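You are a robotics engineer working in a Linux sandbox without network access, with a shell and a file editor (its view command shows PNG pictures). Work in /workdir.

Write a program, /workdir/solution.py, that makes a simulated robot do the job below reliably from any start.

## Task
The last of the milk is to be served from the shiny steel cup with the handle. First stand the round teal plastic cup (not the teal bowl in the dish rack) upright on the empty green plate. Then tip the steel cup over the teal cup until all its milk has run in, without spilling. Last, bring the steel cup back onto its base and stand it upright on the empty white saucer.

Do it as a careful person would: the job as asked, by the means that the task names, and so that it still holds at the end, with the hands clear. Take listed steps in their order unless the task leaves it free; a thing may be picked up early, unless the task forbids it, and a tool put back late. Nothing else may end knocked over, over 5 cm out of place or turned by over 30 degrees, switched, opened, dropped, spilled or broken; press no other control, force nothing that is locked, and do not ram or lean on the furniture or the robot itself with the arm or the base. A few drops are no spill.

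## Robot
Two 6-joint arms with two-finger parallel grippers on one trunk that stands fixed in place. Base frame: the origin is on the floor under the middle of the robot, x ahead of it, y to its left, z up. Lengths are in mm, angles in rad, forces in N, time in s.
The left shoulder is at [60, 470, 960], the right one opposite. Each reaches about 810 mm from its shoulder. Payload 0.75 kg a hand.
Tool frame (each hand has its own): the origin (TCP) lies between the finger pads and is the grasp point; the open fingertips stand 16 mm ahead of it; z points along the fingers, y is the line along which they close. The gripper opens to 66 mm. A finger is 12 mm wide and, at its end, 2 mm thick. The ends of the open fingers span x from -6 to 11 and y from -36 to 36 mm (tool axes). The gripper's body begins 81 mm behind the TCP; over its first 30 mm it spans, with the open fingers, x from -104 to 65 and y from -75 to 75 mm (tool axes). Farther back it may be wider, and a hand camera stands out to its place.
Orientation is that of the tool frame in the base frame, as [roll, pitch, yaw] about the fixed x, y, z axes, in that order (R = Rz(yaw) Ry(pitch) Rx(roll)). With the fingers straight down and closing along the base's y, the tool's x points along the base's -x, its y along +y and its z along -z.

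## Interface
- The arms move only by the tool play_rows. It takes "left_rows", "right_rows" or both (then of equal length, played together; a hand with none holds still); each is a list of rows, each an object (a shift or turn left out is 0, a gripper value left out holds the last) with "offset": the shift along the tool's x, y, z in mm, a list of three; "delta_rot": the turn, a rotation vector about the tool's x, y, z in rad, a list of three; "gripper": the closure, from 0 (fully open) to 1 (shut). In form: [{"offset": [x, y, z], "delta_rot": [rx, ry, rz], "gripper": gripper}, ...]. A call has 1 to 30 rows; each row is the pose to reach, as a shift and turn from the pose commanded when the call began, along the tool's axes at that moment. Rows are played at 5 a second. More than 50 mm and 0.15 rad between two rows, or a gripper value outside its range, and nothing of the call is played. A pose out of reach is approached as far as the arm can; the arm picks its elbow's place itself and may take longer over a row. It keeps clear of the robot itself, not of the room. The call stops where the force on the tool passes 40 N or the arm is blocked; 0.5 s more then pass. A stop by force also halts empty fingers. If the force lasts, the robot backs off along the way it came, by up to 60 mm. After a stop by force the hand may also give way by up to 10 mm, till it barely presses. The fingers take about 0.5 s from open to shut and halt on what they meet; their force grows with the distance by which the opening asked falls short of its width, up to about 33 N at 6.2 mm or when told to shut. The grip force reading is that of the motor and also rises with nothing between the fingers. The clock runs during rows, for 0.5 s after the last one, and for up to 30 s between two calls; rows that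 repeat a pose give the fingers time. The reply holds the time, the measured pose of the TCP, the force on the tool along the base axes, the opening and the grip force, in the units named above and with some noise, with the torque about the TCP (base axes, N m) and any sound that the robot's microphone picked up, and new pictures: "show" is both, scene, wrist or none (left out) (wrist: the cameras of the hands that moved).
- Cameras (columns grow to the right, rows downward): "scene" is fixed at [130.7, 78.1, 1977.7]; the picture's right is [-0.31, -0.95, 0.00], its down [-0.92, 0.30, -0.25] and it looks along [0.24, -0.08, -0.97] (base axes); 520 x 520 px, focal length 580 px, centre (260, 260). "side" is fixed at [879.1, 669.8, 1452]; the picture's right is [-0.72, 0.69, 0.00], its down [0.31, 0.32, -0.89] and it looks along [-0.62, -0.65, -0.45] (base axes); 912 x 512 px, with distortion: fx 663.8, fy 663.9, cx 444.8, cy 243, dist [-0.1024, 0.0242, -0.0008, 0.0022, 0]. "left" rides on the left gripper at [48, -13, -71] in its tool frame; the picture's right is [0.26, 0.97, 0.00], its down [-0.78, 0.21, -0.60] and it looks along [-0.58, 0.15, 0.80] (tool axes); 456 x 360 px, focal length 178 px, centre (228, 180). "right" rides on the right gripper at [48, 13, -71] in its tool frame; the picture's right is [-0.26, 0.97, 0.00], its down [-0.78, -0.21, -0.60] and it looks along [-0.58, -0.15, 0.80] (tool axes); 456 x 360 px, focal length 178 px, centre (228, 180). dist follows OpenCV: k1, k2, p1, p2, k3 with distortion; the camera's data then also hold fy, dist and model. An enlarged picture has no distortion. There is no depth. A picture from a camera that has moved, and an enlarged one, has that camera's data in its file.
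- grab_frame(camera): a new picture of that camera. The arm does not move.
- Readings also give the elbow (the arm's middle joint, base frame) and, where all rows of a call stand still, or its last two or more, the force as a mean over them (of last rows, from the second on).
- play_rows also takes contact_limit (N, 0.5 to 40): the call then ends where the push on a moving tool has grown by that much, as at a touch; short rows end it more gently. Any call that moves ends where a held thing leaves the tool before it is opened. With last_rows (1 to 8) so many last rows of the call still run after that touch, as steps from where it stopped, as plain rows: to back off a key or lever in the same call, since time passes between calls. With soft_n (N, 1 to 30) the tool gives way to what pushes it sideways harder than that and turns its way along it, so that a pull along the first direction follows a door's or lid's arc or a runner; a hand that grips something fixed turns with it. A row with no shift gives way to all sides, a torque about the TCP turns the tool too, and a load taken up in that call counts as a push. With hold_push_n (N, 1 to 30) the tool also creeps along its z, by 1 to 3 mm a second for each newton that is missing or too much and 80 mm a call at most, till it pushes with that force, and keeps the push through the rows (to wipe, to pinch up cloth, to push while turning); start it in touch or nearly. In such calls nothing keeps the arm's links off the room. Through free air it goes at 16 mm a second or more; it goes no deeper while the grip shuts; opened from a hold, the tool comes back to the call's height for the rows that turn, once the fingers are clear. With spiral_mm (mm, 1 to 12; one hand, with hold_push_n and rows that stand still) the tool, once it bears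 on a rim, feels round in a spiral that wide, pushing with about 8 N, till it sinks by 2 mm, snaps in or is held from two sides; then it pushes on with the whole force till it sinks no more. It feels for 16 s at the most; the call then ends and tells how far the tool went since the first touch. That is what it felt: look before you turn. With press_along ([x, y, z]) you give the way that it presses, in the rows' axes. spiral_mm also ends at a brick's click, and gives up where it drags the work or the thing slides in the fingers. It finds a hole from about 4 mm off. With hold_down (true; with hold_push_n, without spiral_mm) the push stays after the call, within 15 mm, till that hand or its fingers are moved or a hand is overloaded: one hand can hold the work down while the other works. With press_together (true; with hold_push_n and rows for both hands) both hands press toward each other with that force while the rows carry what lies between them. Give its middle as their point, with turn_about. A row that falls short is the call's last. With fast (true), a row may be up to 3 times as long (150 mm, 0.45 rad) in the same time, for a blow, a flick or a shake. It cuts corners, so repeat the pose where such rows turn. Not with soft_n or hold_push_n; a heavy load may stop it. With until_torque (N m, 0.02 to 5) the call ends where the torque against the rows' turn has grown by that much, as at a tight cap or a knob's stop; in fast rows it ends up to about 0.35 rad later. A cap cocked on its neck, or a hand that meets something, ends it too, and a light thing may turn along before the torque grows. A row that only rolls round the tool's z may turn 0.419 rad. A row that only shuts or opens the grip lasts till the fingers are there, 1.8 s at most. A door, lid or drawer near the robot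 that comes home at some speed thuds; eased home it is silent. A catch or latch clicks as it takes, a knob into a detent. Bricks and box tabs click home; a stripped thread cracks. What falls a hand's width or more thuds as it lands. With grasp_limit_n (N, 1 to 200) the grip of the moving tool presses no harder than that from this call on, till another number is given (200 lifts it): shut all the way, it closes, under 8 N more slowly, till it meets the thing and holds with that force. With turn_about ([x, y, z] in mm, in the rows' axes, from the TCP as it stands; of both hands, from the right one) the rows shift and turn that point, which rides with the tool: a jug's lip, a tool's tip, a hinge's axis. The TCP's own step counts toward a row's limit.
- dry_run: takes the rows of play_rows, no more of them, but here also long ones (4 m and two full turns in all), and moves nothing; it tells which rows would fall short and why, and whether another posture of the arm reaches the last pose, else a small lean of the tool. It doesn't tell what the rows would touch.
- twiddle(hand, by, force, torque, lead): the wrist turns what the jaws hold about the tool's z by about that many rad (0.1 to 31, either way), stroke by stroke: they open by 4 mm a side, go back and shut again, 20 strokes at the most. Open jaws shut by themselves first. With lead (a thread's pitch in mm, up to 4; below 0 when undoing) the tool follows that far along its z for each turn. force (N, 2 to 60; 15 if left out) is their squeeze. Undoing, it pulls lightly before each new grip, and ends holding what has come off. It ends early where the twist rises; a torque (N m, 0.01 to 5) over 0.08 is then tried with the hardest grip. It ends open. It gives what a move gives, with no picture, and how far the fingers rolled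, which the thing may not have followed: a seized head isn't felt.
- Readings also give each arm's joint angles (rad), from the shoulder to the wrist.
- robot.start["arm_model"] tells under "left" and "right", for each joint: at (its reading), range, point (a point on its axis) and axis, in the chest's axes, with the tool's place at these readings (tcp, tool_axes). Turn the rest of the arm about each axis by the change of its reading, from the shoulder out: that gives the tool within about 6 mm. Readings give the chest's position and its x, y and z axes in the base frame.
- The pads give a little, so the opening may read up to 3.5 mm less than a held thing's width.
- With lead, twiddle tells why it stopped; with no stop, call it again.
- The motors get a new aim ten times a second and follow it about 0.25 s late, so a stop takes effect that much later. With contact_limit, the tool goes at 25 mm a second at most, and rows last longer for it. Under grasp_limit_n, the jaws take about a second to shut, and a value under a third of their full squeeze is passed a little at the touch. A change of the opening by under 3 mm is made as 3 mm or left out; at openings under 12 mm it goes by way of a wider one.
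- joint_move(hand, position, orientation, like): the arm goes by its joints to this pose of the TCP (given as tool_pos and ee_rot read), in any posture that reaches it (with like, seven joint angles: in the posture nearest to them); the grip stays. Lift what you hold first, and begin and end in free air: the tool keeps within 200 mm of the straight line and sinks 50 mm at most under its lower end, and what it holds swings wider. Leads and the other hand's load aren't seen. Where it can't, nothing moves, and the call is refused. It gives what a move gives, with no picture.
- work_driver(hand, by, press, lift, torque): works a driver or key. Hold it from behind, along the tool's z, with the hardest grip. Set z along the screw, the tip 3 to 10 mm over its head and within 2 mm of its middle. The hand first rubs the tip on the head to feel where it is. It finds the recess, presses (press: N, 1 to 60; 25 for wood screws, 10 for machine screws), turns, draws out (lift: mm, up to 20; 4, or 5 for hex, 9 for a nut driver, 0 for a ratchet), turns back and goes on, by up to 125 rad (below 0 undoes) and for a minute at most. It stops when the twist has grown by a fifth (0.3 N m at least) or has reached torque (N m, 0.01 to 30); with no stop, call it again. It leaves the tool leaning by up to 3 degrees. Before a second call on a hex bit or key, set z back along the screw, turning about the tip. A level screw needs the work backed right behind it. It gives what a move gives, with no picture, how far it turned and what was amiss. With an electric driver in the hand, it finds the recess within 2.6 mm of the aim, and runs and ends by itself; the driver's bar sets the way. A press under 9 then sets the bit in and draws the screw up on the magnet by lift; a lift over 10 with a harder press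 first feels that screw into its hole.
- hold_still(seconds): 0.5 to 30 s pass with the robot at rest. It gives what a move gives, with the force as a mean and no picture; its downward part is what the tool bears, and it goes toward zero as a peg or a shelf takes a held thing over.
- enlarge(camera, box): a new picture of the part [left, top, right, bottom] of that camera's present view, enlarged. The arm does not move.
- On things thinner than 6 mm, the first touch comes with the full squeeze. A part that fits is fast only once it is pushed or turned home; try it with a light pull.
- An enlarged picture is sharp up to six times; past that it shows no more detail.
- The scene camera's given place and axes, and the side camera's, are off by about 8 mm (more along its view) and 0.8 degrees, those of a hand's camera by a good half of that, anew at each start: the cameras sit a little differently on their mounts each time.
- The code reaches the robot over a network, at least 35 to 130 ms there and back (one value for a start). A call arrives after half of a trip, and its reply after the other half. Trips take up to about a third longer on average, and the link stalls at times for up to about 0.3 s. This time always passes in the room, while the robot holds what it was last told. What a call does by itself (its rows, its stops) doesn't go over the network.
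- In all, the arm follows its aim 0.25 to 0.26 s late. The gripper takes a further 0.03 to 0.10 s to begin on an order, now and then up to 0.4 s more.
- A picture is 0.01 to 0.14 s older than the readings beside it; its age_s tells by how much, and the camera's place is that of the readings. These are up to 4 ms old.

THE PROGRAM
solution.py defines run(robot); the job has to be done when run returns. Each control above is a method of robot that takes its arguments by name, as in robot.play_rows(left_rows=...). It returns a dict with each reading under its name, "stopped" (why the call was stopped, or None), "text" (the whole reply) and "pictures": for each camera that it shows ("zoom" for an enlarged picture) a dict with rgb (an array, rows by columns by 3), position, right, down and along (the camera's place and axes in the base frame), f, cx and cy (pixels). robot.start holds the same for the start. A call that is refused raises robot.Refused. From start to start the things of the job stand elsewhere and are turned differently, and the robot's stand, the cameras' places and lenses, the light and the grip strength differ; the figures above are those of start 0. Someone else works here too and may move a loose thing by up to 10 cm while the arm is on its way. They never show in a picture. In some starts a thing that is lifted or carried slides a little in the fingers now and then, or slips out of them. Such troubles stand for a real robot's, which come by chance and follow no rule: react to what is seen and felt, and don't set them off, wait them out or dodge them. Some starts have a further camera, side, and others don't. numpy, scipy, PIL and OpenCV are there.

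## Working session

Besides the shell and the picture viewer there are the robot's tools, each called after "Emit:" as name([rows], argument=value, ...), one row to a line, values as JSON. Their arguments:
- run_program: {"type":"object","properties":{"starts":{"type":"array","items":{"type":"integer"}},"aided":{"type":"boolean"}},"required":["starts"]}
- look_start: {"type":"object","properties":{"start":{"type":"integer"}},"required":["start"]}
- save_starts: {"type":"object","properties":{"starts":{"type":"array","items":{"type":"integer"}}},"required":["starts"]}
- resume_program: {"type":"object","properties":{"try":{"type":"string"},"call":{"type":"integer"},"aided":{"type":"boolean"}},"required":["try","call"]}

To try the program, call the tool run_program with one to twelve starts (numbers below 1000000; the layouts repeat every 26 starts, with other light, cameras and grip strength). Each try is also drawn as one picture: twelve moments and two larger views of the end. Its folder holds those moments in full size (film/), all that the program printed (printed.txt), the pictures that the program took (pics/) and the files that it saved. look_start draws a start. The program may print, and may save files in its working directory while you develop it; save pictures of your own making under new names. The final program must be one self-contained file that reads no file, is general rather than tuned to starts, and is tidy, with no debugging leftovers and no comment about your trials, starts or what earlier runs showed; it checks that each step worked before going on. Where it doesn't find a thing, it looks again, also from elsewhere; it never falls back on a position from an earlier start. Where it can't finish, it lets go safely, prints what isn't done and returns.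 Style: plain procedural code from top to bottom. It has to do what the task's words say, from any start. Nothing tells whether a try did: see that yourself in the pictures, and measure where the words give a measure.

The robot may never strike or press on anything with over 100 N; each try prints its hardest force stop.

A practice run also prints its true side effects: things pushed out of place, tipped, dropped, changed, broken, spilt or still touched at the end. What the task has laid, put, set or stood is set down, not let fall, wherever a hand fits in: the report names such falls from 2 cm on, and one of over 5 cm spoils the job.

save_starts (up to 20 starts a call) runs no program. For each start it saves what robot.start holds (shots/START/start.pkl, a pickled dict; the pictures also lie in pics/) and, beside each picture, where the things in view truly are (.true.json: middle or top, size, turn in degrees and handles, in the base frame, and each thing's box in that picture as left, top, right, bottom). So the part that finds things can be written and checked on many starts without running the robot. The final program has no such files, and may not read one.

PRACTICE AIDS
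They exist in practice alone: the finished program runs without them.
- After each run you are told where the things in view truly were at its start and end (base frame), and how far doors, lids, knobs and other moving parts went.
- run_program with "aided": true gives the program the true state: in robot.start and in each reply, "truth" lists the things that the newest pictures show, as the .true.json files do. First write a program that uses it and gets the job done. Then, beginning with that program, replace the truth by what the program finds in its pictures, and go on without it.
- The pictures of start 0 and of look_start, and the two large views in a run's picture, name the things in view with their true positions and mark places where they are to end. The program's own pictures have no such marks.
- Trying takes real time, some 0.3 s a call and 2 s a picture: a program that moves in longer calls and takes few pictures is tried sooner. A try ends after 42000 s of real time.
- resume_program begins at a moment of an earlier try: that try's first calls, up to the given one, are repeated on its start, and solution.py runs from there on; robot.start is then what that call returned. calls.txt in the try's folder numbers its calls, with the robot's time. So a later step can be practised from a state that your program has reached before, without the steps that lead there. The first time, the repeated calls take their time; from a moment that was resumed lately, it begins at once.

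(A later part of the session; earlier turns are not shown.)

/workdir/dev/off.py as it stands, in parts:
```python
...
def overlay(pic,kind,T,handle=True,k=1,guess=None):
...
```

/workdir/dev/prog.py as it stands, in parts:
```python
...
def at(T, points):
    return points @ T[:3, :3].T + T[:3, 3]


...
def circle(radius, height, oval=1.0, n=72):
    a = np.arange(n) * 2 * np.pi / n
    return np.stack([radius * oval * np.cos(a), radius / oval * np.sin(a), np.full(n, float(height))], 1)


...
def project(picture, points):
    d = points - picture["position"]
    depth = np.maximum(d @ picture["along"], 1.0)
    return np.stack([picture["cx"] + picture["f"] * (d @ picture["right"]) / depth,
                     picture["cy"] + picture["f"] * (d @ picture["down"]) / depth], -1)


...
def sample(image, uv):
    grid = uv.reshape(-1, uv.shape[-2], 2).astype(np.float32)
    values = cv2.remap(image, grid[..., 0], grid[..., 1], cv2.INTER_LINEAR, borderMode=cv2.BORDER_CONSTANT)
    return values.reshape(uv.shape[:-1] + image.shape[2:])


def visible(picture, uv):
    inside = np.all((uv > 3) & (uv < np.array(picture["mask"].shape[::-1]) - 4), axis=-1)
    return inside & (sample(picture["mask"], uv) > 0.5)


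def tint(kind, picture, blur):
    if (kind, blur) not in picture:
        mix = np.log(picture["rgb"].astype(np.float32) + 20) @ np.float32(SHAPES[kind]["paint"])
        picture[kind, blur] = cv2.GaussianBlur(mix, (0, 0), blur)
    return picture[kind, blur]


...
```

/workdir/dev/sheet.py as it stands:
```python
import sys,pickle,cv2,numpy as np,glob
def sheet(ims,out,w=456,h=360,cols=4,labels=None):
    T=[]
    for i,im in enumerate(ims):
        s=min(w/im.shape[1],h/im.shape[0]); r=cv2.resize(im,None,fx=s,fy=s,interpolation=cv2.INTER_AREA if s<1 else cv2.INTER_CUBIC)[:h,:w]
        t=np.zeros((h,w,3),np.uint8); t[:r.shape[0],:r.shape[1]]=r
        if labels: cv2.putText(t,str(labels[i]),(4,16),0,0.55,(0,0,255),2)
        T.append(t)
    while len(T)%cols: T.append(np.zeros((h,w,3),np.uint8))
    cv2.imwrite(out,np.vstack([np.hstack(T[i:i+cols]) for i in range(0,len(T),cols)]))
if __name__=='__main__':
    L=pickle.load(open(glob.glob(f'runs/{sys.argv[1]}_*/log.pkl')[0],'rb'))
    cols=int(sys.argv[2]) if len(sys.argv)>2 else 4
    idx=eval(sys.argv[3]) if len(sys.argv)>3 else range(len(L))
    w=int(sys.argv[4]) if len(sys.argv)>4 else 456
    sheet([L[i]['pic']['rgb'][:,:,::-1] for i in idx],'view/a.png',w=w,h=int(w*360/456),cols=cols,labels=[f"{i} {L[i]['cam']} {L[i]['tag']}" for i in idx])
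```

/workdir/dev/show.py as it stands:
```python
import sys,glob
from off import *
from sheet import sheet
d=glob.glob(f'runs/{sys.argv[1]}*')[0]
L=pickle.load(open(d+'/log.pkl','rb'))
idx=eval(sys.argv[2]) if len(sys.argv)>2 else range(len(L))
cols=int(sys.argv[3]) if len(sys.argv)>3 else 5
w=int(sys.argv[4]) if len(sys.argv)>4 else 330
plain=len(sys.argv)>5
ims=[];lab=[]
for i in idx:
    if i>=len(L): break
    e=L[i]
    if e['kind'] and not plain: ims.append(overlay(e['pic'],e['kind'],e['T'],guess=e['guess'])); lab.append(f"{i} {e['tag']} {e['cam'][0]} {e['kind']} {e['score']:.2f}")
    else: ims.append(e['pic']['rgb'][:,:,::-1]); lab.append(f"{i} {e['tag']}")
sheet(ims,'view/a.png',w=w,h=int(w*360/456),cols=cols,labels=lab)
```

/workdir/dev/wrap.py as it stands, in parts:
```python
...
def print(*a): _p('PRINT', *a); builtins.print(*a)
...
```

View /workdir/view/a.png

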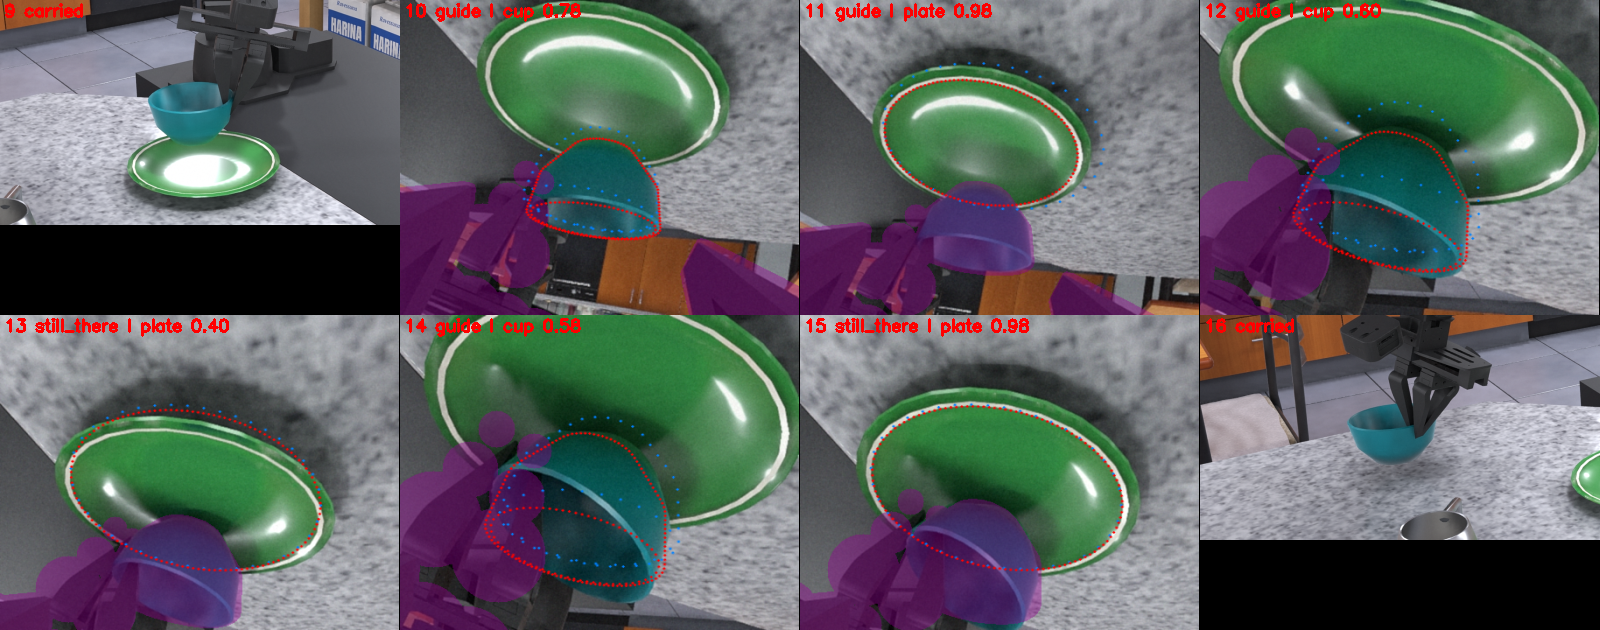

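```bash
cd /workdir; cat > dev/t17.py <<'E'
import glob
from off import *
from sheet import sheet
ims=[];lab=[]
for d in sorted(glob.glob('runs/01[6-9]*')):
    try: L=pickle.load(open(d+'/log.pkl','rb'))
    except: continue
    for kind in ('plate','saucer'):
        for i,e in enumerate(L):
            if e['kind']==kind and e['cam']!='scene':
                ims.append(overlay(e['pic'],kind,e['T'])); lab.append(f"{d[5:]} {i} {e['score']:.2f}"); break
sheet(ims,'view/a.png',w=400,h=316,cols=4,labels=lab)
print(len(ims))
E
OMP_NUM_THREADS=1 python3 dev/t17.py
```

```text
10
```

View /workdir/view/a.png

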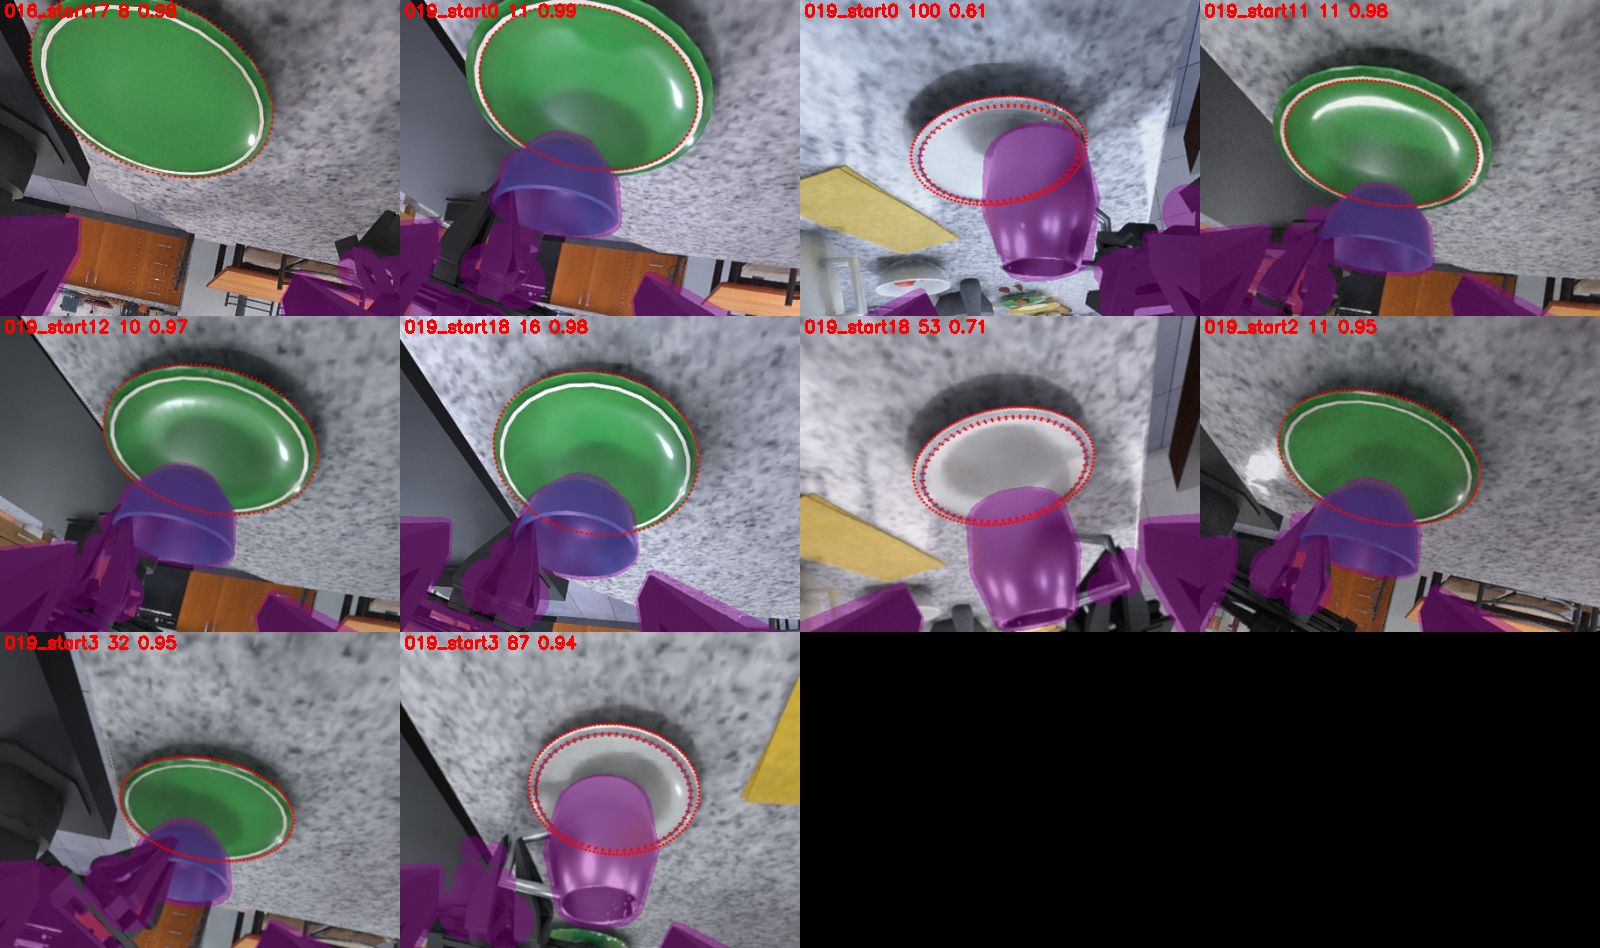

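```bash
cd /workdir; cat > dev/t18.py <<'E'
from off import *
S=[('016_start17',8),('019_start12',10),('019_start18',16),('019_start2',11),('019_start3',32)]
rs=np.arange(72,90,0.5); zs=np.arange(14,27,0.5); tot=np.zeros((len(rs),len(zs)))
for d,i in S:
    e=pickle.load(open(f'runs/{d}/log.pkl','rb'))[i]; pic=dict(e['pic']); pic['mask']=pic['mask'].astype(np.float32); T=e['T']
    im=tint('plate',pic,0.7); M=np.zeros_like(tot)
    for a,r in enumerate(rs):
        for b,z in enumerate(zs):
            uv=project(pic,at(T,circle(r,z,n=180))); v=visible(pic,uv)
            ui=project(pic,at(T,circle(r-0.6,z+0.3,n=180))); uo=project(pic,at(T,circle(r+0.6,z+0.3,n=180)))
            c=uv.mean(0); n=(uv-c)/np.linalg.norm(uv-c,axis=1)[:,None]
            M[a,b]=np.mean((sample(im,uv-0.7*n)-sample(im,uv+0.7*n))[v])
    a,b=np.unravel_index(np.argmax(M[:24]),M[:24].shape); a2,b2=np.unravel_index(np.argmin(M),M.shape)
    print(d,'inner',rs[a],zs[b],round(M[a,b],3),'outer',rs[a2],zs[b2],round(M[a2,b2],3))
E
OMP_NUM_THREADS=1 python3 dev/t18.py; grep -v "^\[.*\]      " runs/019_start18/out.txt | cut -c1-190 | sed -n '/pour/,$p' | head -70
```

```text
016_start17 inner 80.0 21.0 0.187 outer 84.0 22.5 -0.174
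019_start12 inner 80.5 22.0 0.187 outer 84.5 23.0 -0.192
019_start18 inner 80.5 22.0 0.212 outer 84.5 23.5 -0.217
019_start2 inner 80.5 22.0 0.173 outer 84.5 23.0 -0.171
019_start3 inner 80.0 22.0 0.151 outer 84.5 23.0 -0.123
[  95.9 c85] pour 
[  95.9 c85] carry [357.5 -58.2 995.4] yaw -180 lean [0. 0.]
[ 106.1 c90]   #32 peek carried true [354.8 -57.5] foot 997.0 yaw -172 tilt 1 | held [357.1 -59.4 998.2] yaw 180 lean [-0.1 -0.3]
[ 106.1 c90]   -> [357.1 -59.4 998.2] yaw 180 lean [-0.1 -0.3] opening 9.5
[ 106.1 c90] post_watch 
[ 110.0 c91]   -> right [ 413.3 -201.3 1141.4] q=[ 21.2  14.9  62.6  38.6 100.3 -83. ]
[ 110.0 c91] guide 
[ 110.0 c92]   #33 guide right pot 0.41 [355.4 -57.  991.6] yaw -178 lean [-3.2 -0. ] moved [-1.5  3.5 -7.1] true [354.8 -57.5] foot 997.0 yaw -172 tilt 1
[ 110.0 c93]   #34 guide right cup 0.85 [375.  -73.7 906. ] yaw -149 lean [-2.   1.7] moved [ -2.5 -15.6  -4. ] true [374. -67.] foot 909.0 yaw 13 tilt 0
[ 110.0 c93]   -> place [380.2 -72.8 915.3] held [ 358.1  -59.  1000.8] yaw -178 lean [-1.2 -1.7]
[ 110.0 c93] tip to (42, 24)
[ 114.7 c94] guide 
[ 114.7 c95]   #35 guide right pot 0.37 [ 309.7 -101.3 1014.2] yaw -156 lean [-20.1  40.5] moved [-2.4 -3.6  4.1] true [325. -98.] foot 987.0 yaw -148 tilt 45
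[ 114.7 c96]   #36 still_there right cup 0.83 [374.6 -72.9 906.4] yaw -149 lean [-1.8  2.4] moved [-0.4  0.8  0.4] true [374. -67.] foot 909.0 yaw 13 tilt 0
[ 114.7 c96]   -> place [381.3 -70.5 911. ] held [ 313.  -101.9 1016.2] yaw -156 lean [-18.3  38.7]
[ 116.0 c97] tip to (56, 9)
[ 118.7 c98] guide 
[ 118.7 c99]   #37 guide right pot 0.70 [ 311.2 -108.3 1002.7] yaw -153 lean [-26.9  52.7] moved [-0.8  1.   1. ] true [ 336. -100.] foot 968.0 yaw -142 tilt 57
[ 118.7 c100]   #38 still_there right cup 0.87 [374.7 -73.2 906.5] yaw -149 lean [-2.  2.] moved [-0.3  0.5  0.4] true [374. -67.] foot 909.0 yaw 13 tilt 0
[ 118.7 c100]   -> place [379.8 -70.7 910.1] held [ 313.3 -108.7 1003.6] yaw -153 lean [-25.2  50.8]
[ 120.9 c102] tip to (66, 7)
[ 129.2 c104] guide 
[ 129.2 c105]   #39 guide right pot 0.64 [ 308.6 -106.3 1001.4] yaw -155 lean [-28.8  61. ] moved [0.5 3.4 0.6] true [338. -97.] foot 964.0 yaw -138 tilt 66
[ 129.2 c106]   #40 still_there right cup 0.82 [374.6 -73.3 906.4] yaw -149 lean [-2.  2.] moved [-0.3  0.4  0.4] true [374. -67.] foot 909.0 yaw 13 tilt 0
[ 129.2 c106]   -> place [379.4 -70.6 909. ] held [ 310.2 -106.4 1001.2] yaw -154 lean [-27.3  59.1]
[ 129.2 c106] tip to (76, 7)
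[ 140.2 c108] guide 
[ 140.2 c109]   #41 guide right pot 0.61 [ 306.  -106.4 1003.9] yaw -154 lean [-35.4  69.3] moved [ 1.4 -0.   0.5] true [340. -94.] foot 964.0 yaw -129 tilt 77
[ 140.2 c110]   #42 still_there right cup 0.56 [375.2 -73.2 906.4] yaw -149 lean [-2.3  1.9] moved [0.2 0.5 0.3] true [374. -67.] foot 909.0 yaw 13 tilt 0
[ 140.2 c110]   -> place [379.  -70.4 908. ] held [ 307.2 -106.4 1002.7] yaw -153 lean [-34.   67.3]
[ 140.2 c110] tip to (86, 7)
[ 151.2 c112] guide 
[ 151.2 c113]   #43 guide right pot 0.66 [ 310.6 -107.6 1002.6] yaw -153 lean [-40.4  78.2] moved [ 2.9 -1.5  0.6] true [346. -91.] foot 960.0 yaw -85 tilt 87
[ 151.2 c114]   #44 still_there right cup 0.62 [375.9 -71.7 907.4] yaw -149 lean [-1.8  1.7] moved [1.  2.1 1.4] true [374. -67.] foot 909.0 yaw 13 tilt 0
[ 151.2 c114]   -> place [376.2 -68.8 907.4] held [ 309.  -106.  1000.7] yaw -152 lean [-39.3  76.1]
[ 151.2 c114] tip to (98, 8)
[ 158.2 c116] guide 
[ 158.2 c117]   #45 guide right pot 0.65 [ 314.4 -100.1 1014.2] yaw -152 lean [-47.2  88.1] moved [ 0.4  1.1 -2. ] true [353. -84.] foot 961.0 yaw 0 tilt 100
[ 158.2 c118]   #46 still_there right cup 0.46 [375.4 -73.  906.4] yaw -149 lean [-2.1  1.9] moved [0.5 0.7 0.4] true [374. -67.] foot 909.0 yaw 13 tilt 0
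[ 158.2 c118]   -> place [376.9 -70.8 908.5] held [ 313.2 -100.9 1014. ] yaw -151 lean [-46.3  85.9]
[ 158.2 c118] tip to (112, 8)
[ 163.4 c119] guide 
[ 163.4 c120]   #47 guide right pot 0.54 [ 327.   -96.6 1030. ] yaw -153 lean [-53.7 102. ] moved [ 1.4 -0.7  1.3] true [367. -80.] foot 960.0 yaw 16 tilt 114
[ 163.4 c121]   #48 still_there right cup 0.51 [374.5 -70.6 908.6] yaw -149 lean [-2.   1.6] moved [-0.5  3.1  2.6] true [374. -67.] foot 909.0 yaw 13 tilt 0
[ 163.4 c121]   -> place [375.6 -72.2 908.8] held [ 324.   -99.4 1030.4] yaw -151 lean [-53.3  99.4]
[ 163.4 c121] tip to (126, 9)
[ 166.7 c122] guide 
[ 166.7 c123]   #49 guide right pot 0.59 [ 341.8  -87.8 1041.5] yaw -156 lean [-53.5 117.6] moved [ 1.9 -0.8  1.4] true [380. -74.] foot 960.0 yaw 18 tilt 127
[ 166.7 c124]   #50 still_there right cup 0.52 [375.6 -71.7 907.4] yaw -149 lean [-1.9  1.4] moved [0.6 2.  1.4] true [374. -67.] foot 909.0 yaw 13 tilt 0
[ 166.7 c124]   -> place [373.7 -71.9 908.4] held [ 336.5  -90.7 1042.3] yaw -154 lean [-54.3 114.7]
[ 173.3 c127] tip to (np.float64(126.02394008691459), 30)
[ 174.7 c128] tip to (0, 34)
[ 182.2 c130] stand_on saucer
[ 186.1 c131] carry [368.  300.6 948.4] yaw 161 lean [0. 0.]
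[ 194.3 c135]   #51 peek carried true [366.5 299.6] foot 945.0 yaw 166 tilt 2 | held [368.2 298.9 949.2] yaw 161 lean [-0.1 -0.4]
[ 194.3 c135]   -> [368.2 298.9 949.2] yaw 161 lean [-0.1 -0.4] opening 9.4
[ 194.3 c135] post_watch 
[ 199.1 c136]   -> right [ 326.7  131.3 1059.4] q=[ 61.2  33.9  53.   21.8  48.9 -29.8]
[ 199.1 c136] guide 
[ 199.1 c137]   #52 guide right pot 0.39 [370.  303.3 944.2] yaw 161 lean [-1.9 -0.2] moved [ 0.9  3.9 -5.2] true [367.5 299.6] foot 946.0 yaw 166 tilt 2
[ 199.1 c138]   #53 guide right saucer 0.71 [369.5 293.9 895.5] yaw 0 lean [-0.9  0.3] moved [ 1.4 -6.6 -4.5] true [368. 294.] foot 900.0 yaw 12 tilt 0
[ 199.1 c138]   -> place [369.1 290.3 901.4] held [369.3 298.9 950.2] yaw 161 lean [-1.1 -0.5]
[ 201.5 c139] guide 
[ 201.5 c140]   #54 guide right pot 0.44 [368.7 292.8 919.1] yaw 160 lean [0.6 0.1] moved [-0.6 -0.2 -0.5] true [366.4 289.3] foot 920.0 yaw 165 tilt 3
[ 201.5 c141]   #55 still_there right saucer 0.70 [369.1 294.5 895.6] yaw 0 lean [-1.1  0.4] moved [-0.4  0.5  0.1] true [368. 294.] foot 900.0 yaw 12 tilt 0
[ 201.5 c141]   -> place [370.2 292.  902. ] held [369.3 290.5 925.5] yaw 160 lean [ 1.5 -0.2]
[ 201.5 c141] put_down [370.2 292.  912. ] yaw 161 lean [0. 0.]
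[ 206.9 c148]   #56 peek letgo true [368.5 292. ] foot 907.0 yaw 167 tilt 2 | held [370.4 289.1 911.8] yaw 160 lean [-1.8 -1.1]
[ 206.9 c148] let_go [370.4 289.1 911.8] yaw 160 lean [-1.8 -1.1]
[ 213.0 c152]   #57 peek put  | held 
```

```bash
cd /workdir; OMP_NUM_THREADS=1 python3 dev/show.py 019_start18 "[37,38,39,40,41,42,43,44,45,46,47,48,49,50,51,61]" 4 440 plain; grep -v "^\[.*\]      " runs/019_start18/out.txt | cut -c1-150 | tail -9
```

```text
[ 213.0 c152]   #57 peek put  | held 
[ 213.0 c153]   #58 stand_on right pot 0.42 [372.8 295.  904.9] yaw 161 lean [-2.1  0.4] moved [ 3.2  0.9 -0.7] true [370.6 291.3] foot 909.0 yaw 168 
[ 213.0 c153] clear_hands 
[ 222.9 c156]   #59 find scene plate 0.99 [373.1 -58.7 891.5] yaw 0 lean [ 0.3 -0.5] moved [ 2.3 -0.  -8.5] true [371. -68.] foot 900.0 yaw -12 tilt 0
[ 222.9 c157]   #60 find scene saucer 0.88 [369.5 303.3 896.7] yaw 1 lean [-0.2  0.1] moved [ 1.5  2.8 -3.3] true [368. 294.] foot 900.0 yaw 13 tilt 0
[ 222.9 c158]   #61 find scene cup 0.59 [370.5 -58.9 932.8] yaw 98 lean [ 0.1 -0.4] moved [-7.  -0.7 22.8] true [374. -67.] foot 909.0 yaw 13 tilt 0
[ 222.9 c159]   #62 find scene pot 0.53 [374.2 305.6 895.4] yaw 167 lean [ 0.3 -0.1] moved [  3.8  16.5 -14.6] true [370.6 291.3] foot 909.0 yaw 168 t
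[ 222.9 c159] PRINT Done: the milk is in the teal cup on the green plate, and the steel cup stands on the saucer.
[ 222.9 c159] end; pictures 59
```

View /workdir/view/a.png

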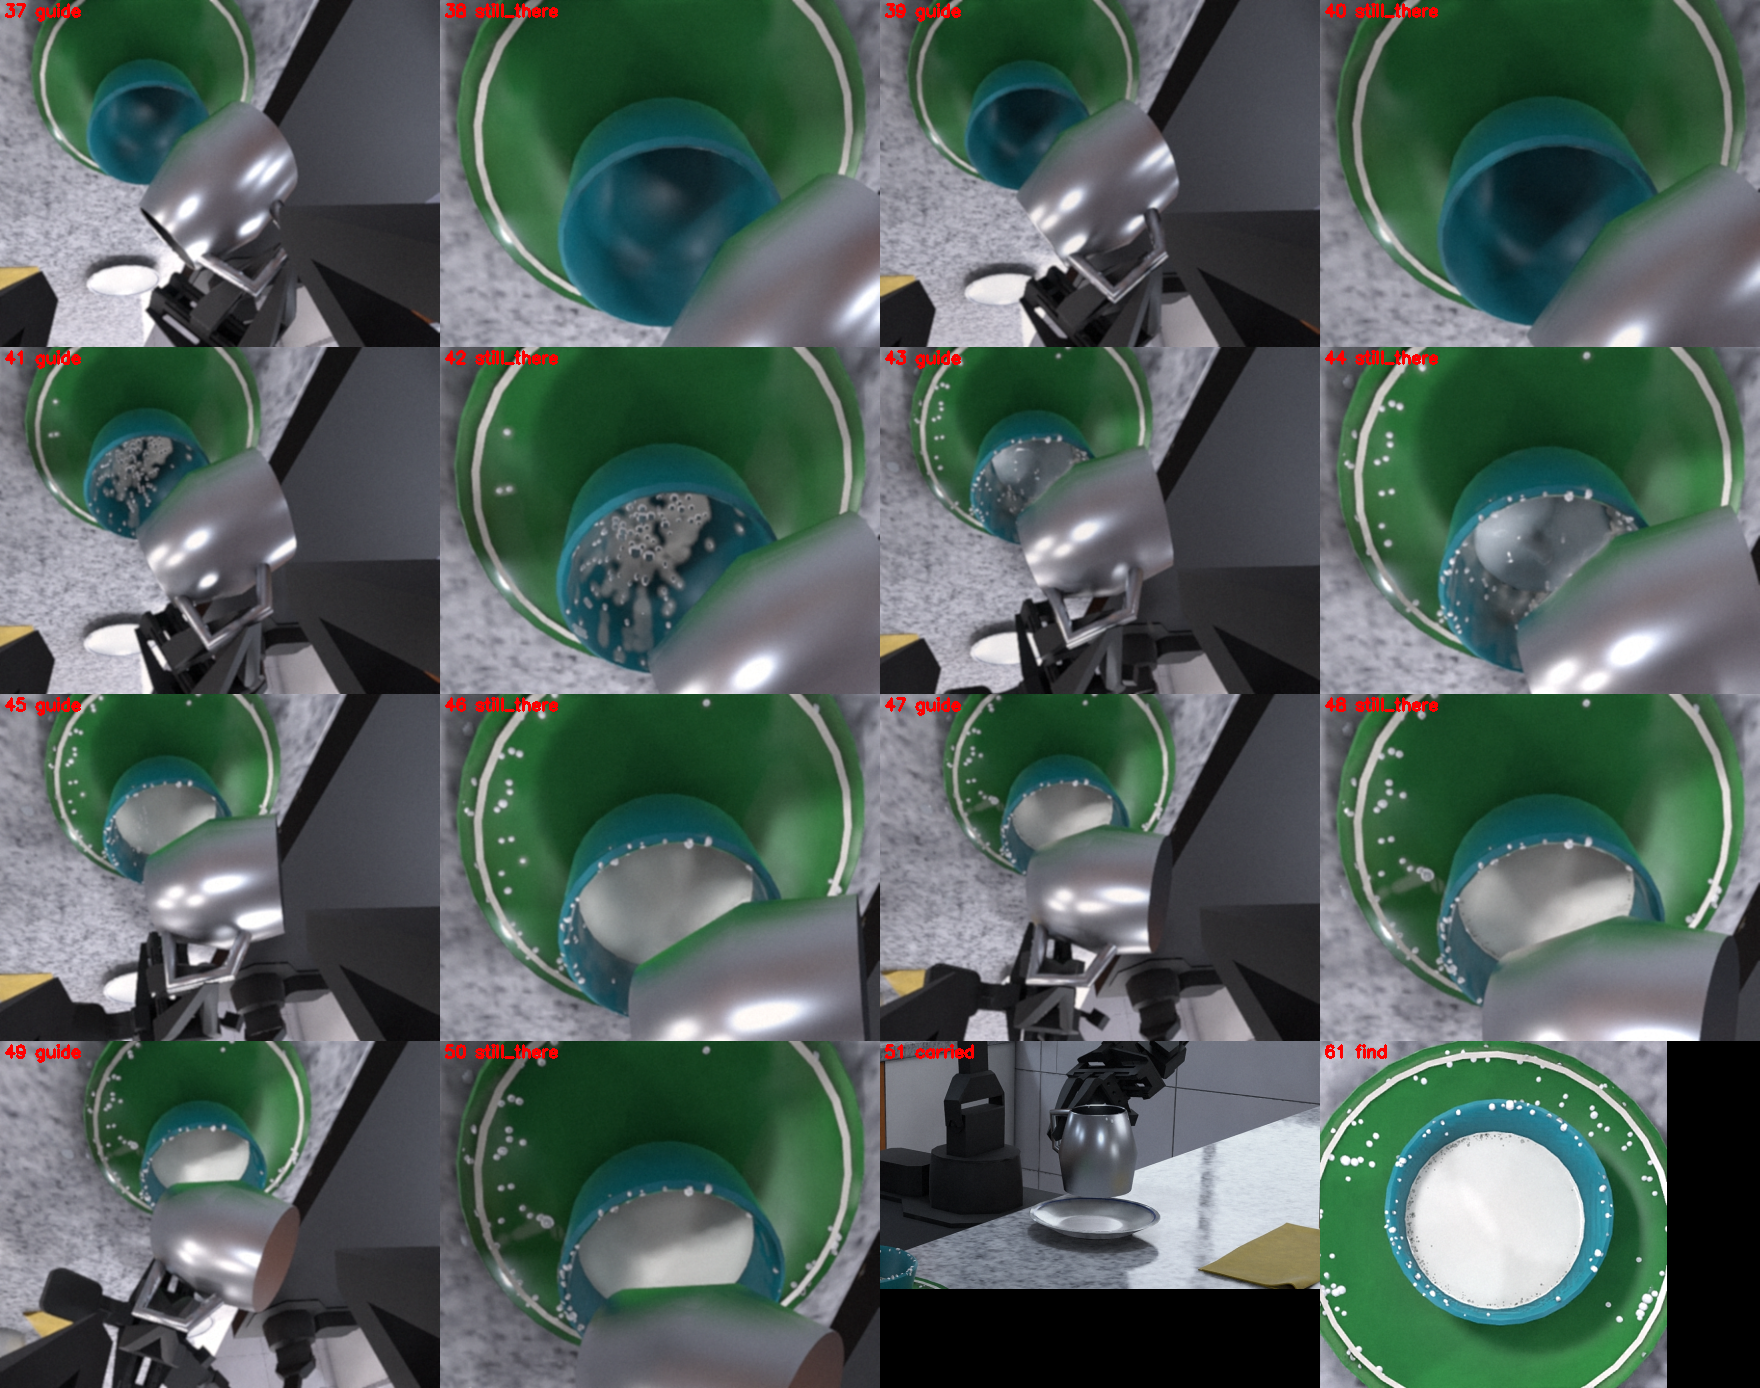

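```bash
cd /workdir; cat > dev/pours.py <<'E'
import sys,glob
from off import *
from sheet import sheet
ims=[];lab=[]
for d in sys.argv[1:]:
    d=glob.glob(f'runs/{d}')[0]
    L=pickle.load(open(d+'/log.pkl','rb'))
    idx=[i for i,e in enumerate(L) if e['kind']=='cup' and e['tag']=='still_there'][-8:]
    last=[i for i,e in enumerate(L) if e['kind']=='plate' and e['cam']=='scene'][-1]
    for i in idx[2:6]+[last]:
        t=[t for t in L[i]['truth'] or [] if t['name']=='milk pot']
        ims.append(L[i]['pic']['rgb'][:,:,::-1]); lab.append(f"{d[5:]} {i} {t[0]['tilt'] if t else ''}")
sheet(ims,'view/a.png',w=380,h=330,cols=5,labels=lab)
E
OMP_NUM_THREADS=1 python3 dev/pours.py 019_start0 019_start3 019_start18; ls runs; cat runs/019_start18/printed.txt | head; ls runs/019_start18 runs/019_start18/film
```

```text
003_start7
004_start10
005_start10
006_start10
007_start0
007_start12
007_start17
007_start2
007_start24
007_start9
008_start10
009_start10
010_start10
011_start10
012_start10
013_start10
014_start0
014_start10
014_start2
015_start0
015_start10
016_start17
017_start0
017_start11
017_start12
017_start18
017_start2
017_start3
018_start0
018_start11
018_start12
018_start18
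018_start2
018_start3
019_start0
019_start11
019_start12
019_start18
019_start2
019_start3
Done: the milk is in the teal cup on the green plate, and the steel cup stands on the saucer.
runs/019_start18:
calls.txt
film
film.png
log.pkl
out.txt
pics
printed.txt
solution.py

runs/019_start18/film:
00_0s.png
01_11s.png
02_13s.png
03_33s.png
04_54s.png
05_70s.png
06_85s.png
07_105s.png
08_129s.png
09_163s.png
10_199s.png
11_224s.png
```

View /workdir/view/a.png

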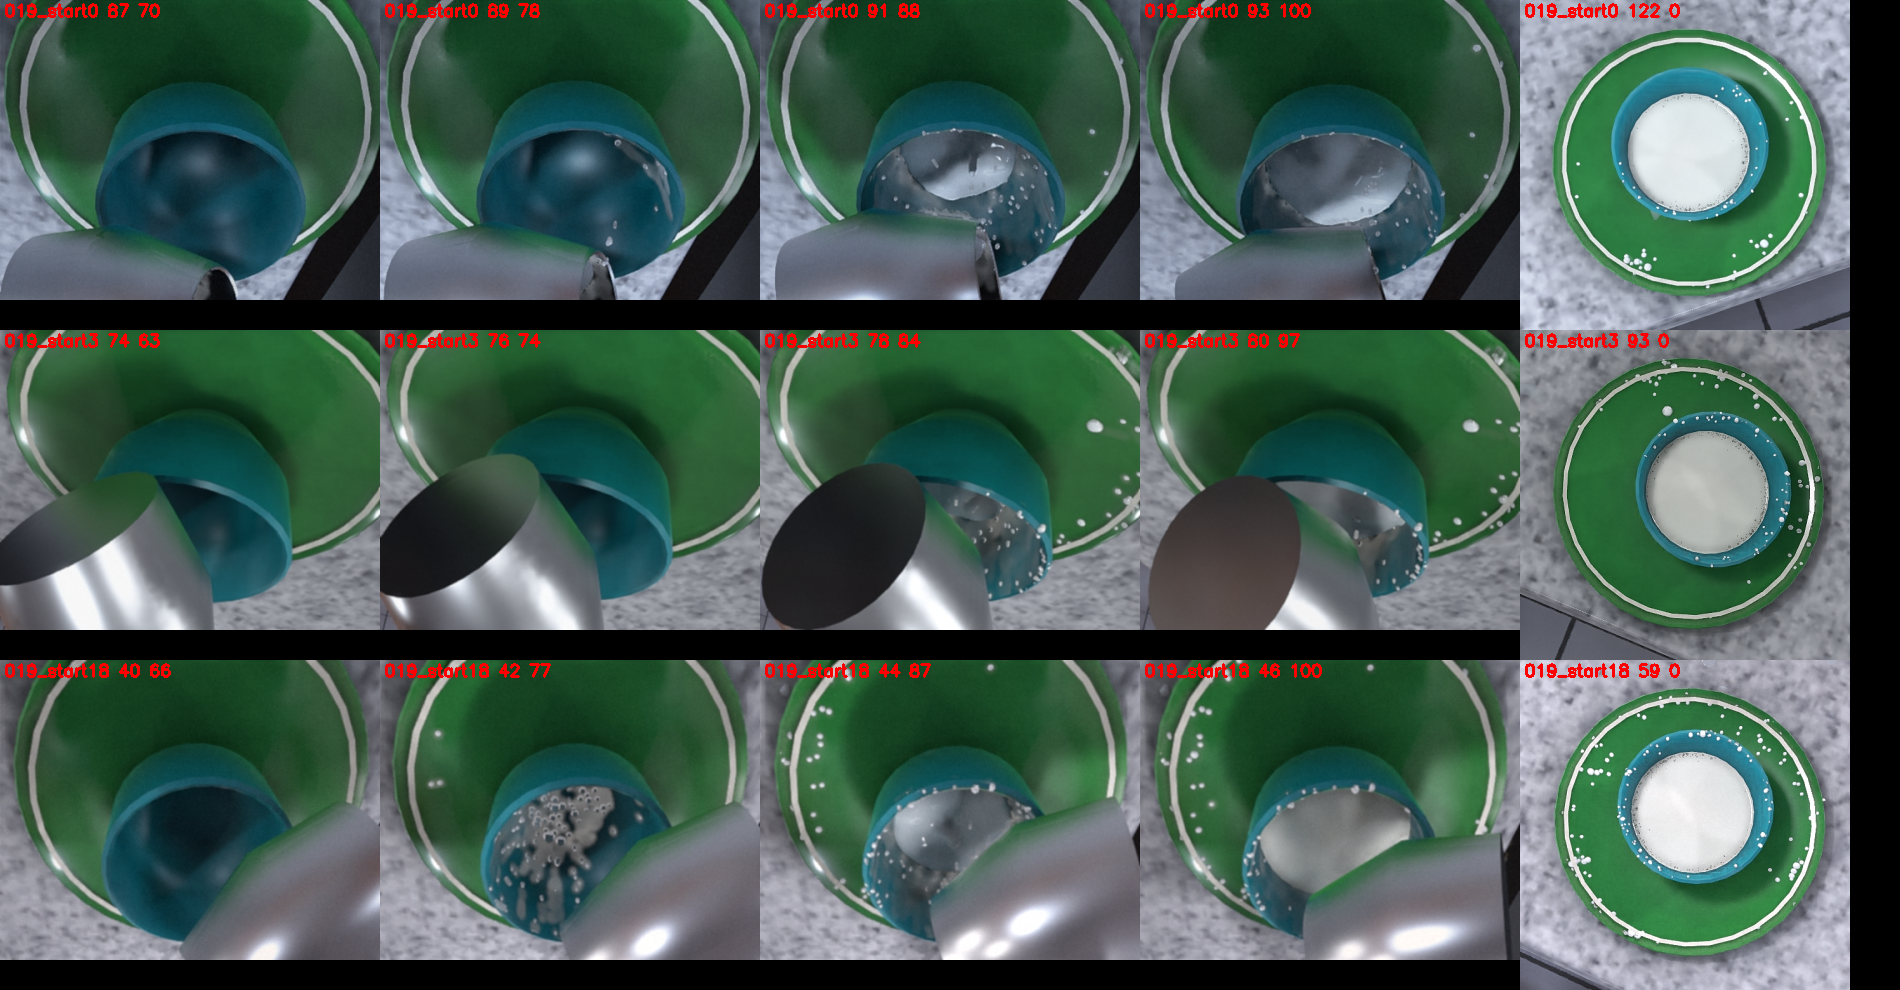

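```bash
cd /workdir; grep -v "^\[.*\]      " runs/019_start18/out.txt | cut -c1-190 | grep -A1 -E "calibrate|take " | head -20; grep -E "level" runs/019_start18/out.txt | cut -c1-120; grep "find scene" runs/019_start18/out.txt | sed -n 5,12p | cut -c1-150; sed -n 88,100p runs/019_start18/calls.txt;  grep -E " c(9[0-9])\]      " runs/019_start18/out.txt | cut -c1-150; cat dev/exp.py | head -30
```

```text
[   0.0 c0] calibrate left
[   5.3 c4]   -> [ 46.3  -6.4 -76.8]
[   5.3 c4] calibrate right
[  11.1 c8]   -> [ 38.   14.4 -65.8]
--
[  23.6 c23] take right cup side=0 q=[ 31.3  34.3  62.9  -7.1  65.5 -14.5]
[  23.6 c23] overlook 
--
[  80.4 c74] take left pot side=-1 q=[-30.1  28.1  89.5 -75.   19.5  94. ]
[  80.4 c74] overlook 
[  40.5 c39]   -> opening 5.2 level -0.0 grasp off [ 2.6 -0.4  2.7]
[  95.9 c85]   -> opening 9.5 level 0.4 grasp off [0.1 0.9 0.2]
[ 222.9 c156]   #59 find scene plate 0.99 [373.1 -58.7 891.5] yaw 0 lean [ 0.3 -0.5] moved [ 2.3 -0.  -8.5] true [371. -68.] foot 900.0 yaw -12 tilt 0
[ 222.9 c157]   #60 find scene saucer 0.88 [369.5 303.3 896.7] yaw 1 lean [-0.2  0.1] moved [ 1.5  2.8 -3.3] true [368. 294.] foot 900.0 yaw 13 tilt 0
[ 222.9 c158]   #61 find scene cup 0.59 [370.5 -58.9 932.8] yaw 98 lean [ 0.1 -0.4] moved [-7.  -0.7 22.8] true [374. -67.] foot 909.0 yaw 13 tilt 0
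[ 222.9 c159]   #62 find scene pot 0.53 [374.2 305.6 895.4] yaw 167 lean [ 0.3 -0.1] moved [  3.8  16.5 -14.6] true [370.6 291.3] foot 909.0 yaw 168 t
88 105.1 s play_rows
89 106.1 s play_rows
90 106.2 s enlarge
91 110.0 s play_rows
92 110.1 s enlarge
93 110.4 s enlarge
94 114.7 s play_rows
95 114.8 s enlarge
96 114.9 s enlarge
97 116.0 s play_rows
98 118.7 s play_rows
99 118.8 s enlarge
100 118.9 s enlarge
[ 110.0 c91]      right 16 [ 413.3 -201.3 1141.4] F [-18.   -7.1 -11.1] o 66.1 q [ 21.2  15.   62.5  38.6 100.2 -83. ]
[ 114.7 c94]      left 18 [ 298.3 -107.6 1104.8] F [-4.4  6.5 -2.6] o 9.5 q [ 58.3  21.   77.   63.6  34.3 -35.1]
[ 116.0 c97]      left 2 [ 302.8 -106.3 1099.2] F [-12.7  16.5  -8.3] o 9.5 q [ 57.9  21.5  76.8  62.8  34.6 -34.9]
[ 118.7 c98]      left 10 [ 319.3 -107.2 1093.3] F [-2.6  2.  -1.1] o 9.5 q [ 55.7  23.2  79.3  80.6  34.4 -40.3]
def intool(pic,read,hand):
    p,R=pose(read,hand); return dict(pic,position=R.T@(pic['position']-p),right=R.T@pic['right'],down=R.T@pic['down'],along=R.T@pic['along'])
def ray(pic,uv): return unit(pic['along']+(uv[0]-pic['cx'])/pic['f']*pic['right']+(uv[1]-pic['cy'])/pic['f']*pic['down'])
def tips(pic,opening):
    g=cv2.GaussianBlur(pic['rgb'].max(2).astype(np.float32),(0,0),0.7); out=[]
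    for s in (-1,1):
        inside=project(pic,np.array([8,s*(opening/2+4.5),-6.0])); tip=project(pic,np.array([11,s*(opening/2+1),16.0]))
        d=unit(project(pic,np.array([12,s*(opening/2+0.5),16.0]))-tip)
        k=pic['f']/100
        Y,X=np.indices(g.shape); near=np.hypot(X-tip[0],Y-tip[1])<22*k
        lo,hi=np.percentile(g[near],[4,70]); m=((g<lo+0.35*(hi-lo))&near).astype(np.uint8)
        m=cv2.morphologyEx(m,cv2.MORPH_OPEN,np.ones((3,3),np.uint8))
        n,lab,st,_=cv2.connectedComponentsWithStats(m); P=np.argwhere(lab==1+np.argmax(st[1:,4]))[:,::-1]
        t=P@d; out.append(P[t>t.max()-1.0].mean(0))
    return out
def calib(pic,read,hand):
    t=intool(pic,read,hand); o=read[hand+'_opening']; A=np.zeros((3,3)); b=np.zeros(3)
    for s,uv in zip((-1,1),tips(t,o)):
        r=ray(t,uv); M=np.eye(3)-np.outer(r,r); A+=M; b+=M@np.array([7.7,s*(o/2+0.45),16.2])
    return np.linalg.solve(A,b)-t['position']
def fixpic(e,off):
    p,R=pose(e['read'],e['cam']); pic=dict(e['pic']); pic['position']=pic['position']+R@off
    m=np.ones(pic['rgb'].shape[:2],np.float32); o=e['read'][e['cam']+'_opening']
    for s in (-1,1):
        uv=project(pic,p+((FINGER+[0,o/2,0])*[1,s,1])@R.T)
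        hull=cv2.convexHull(uv.astype(np.int32)); cv2.fillConvexPoly(m,hull,0); cv2.polylines(m,[hull],True,0,int(pic['f']/40)+1)
    pic['mask']=m
    return pic

import builtins
```

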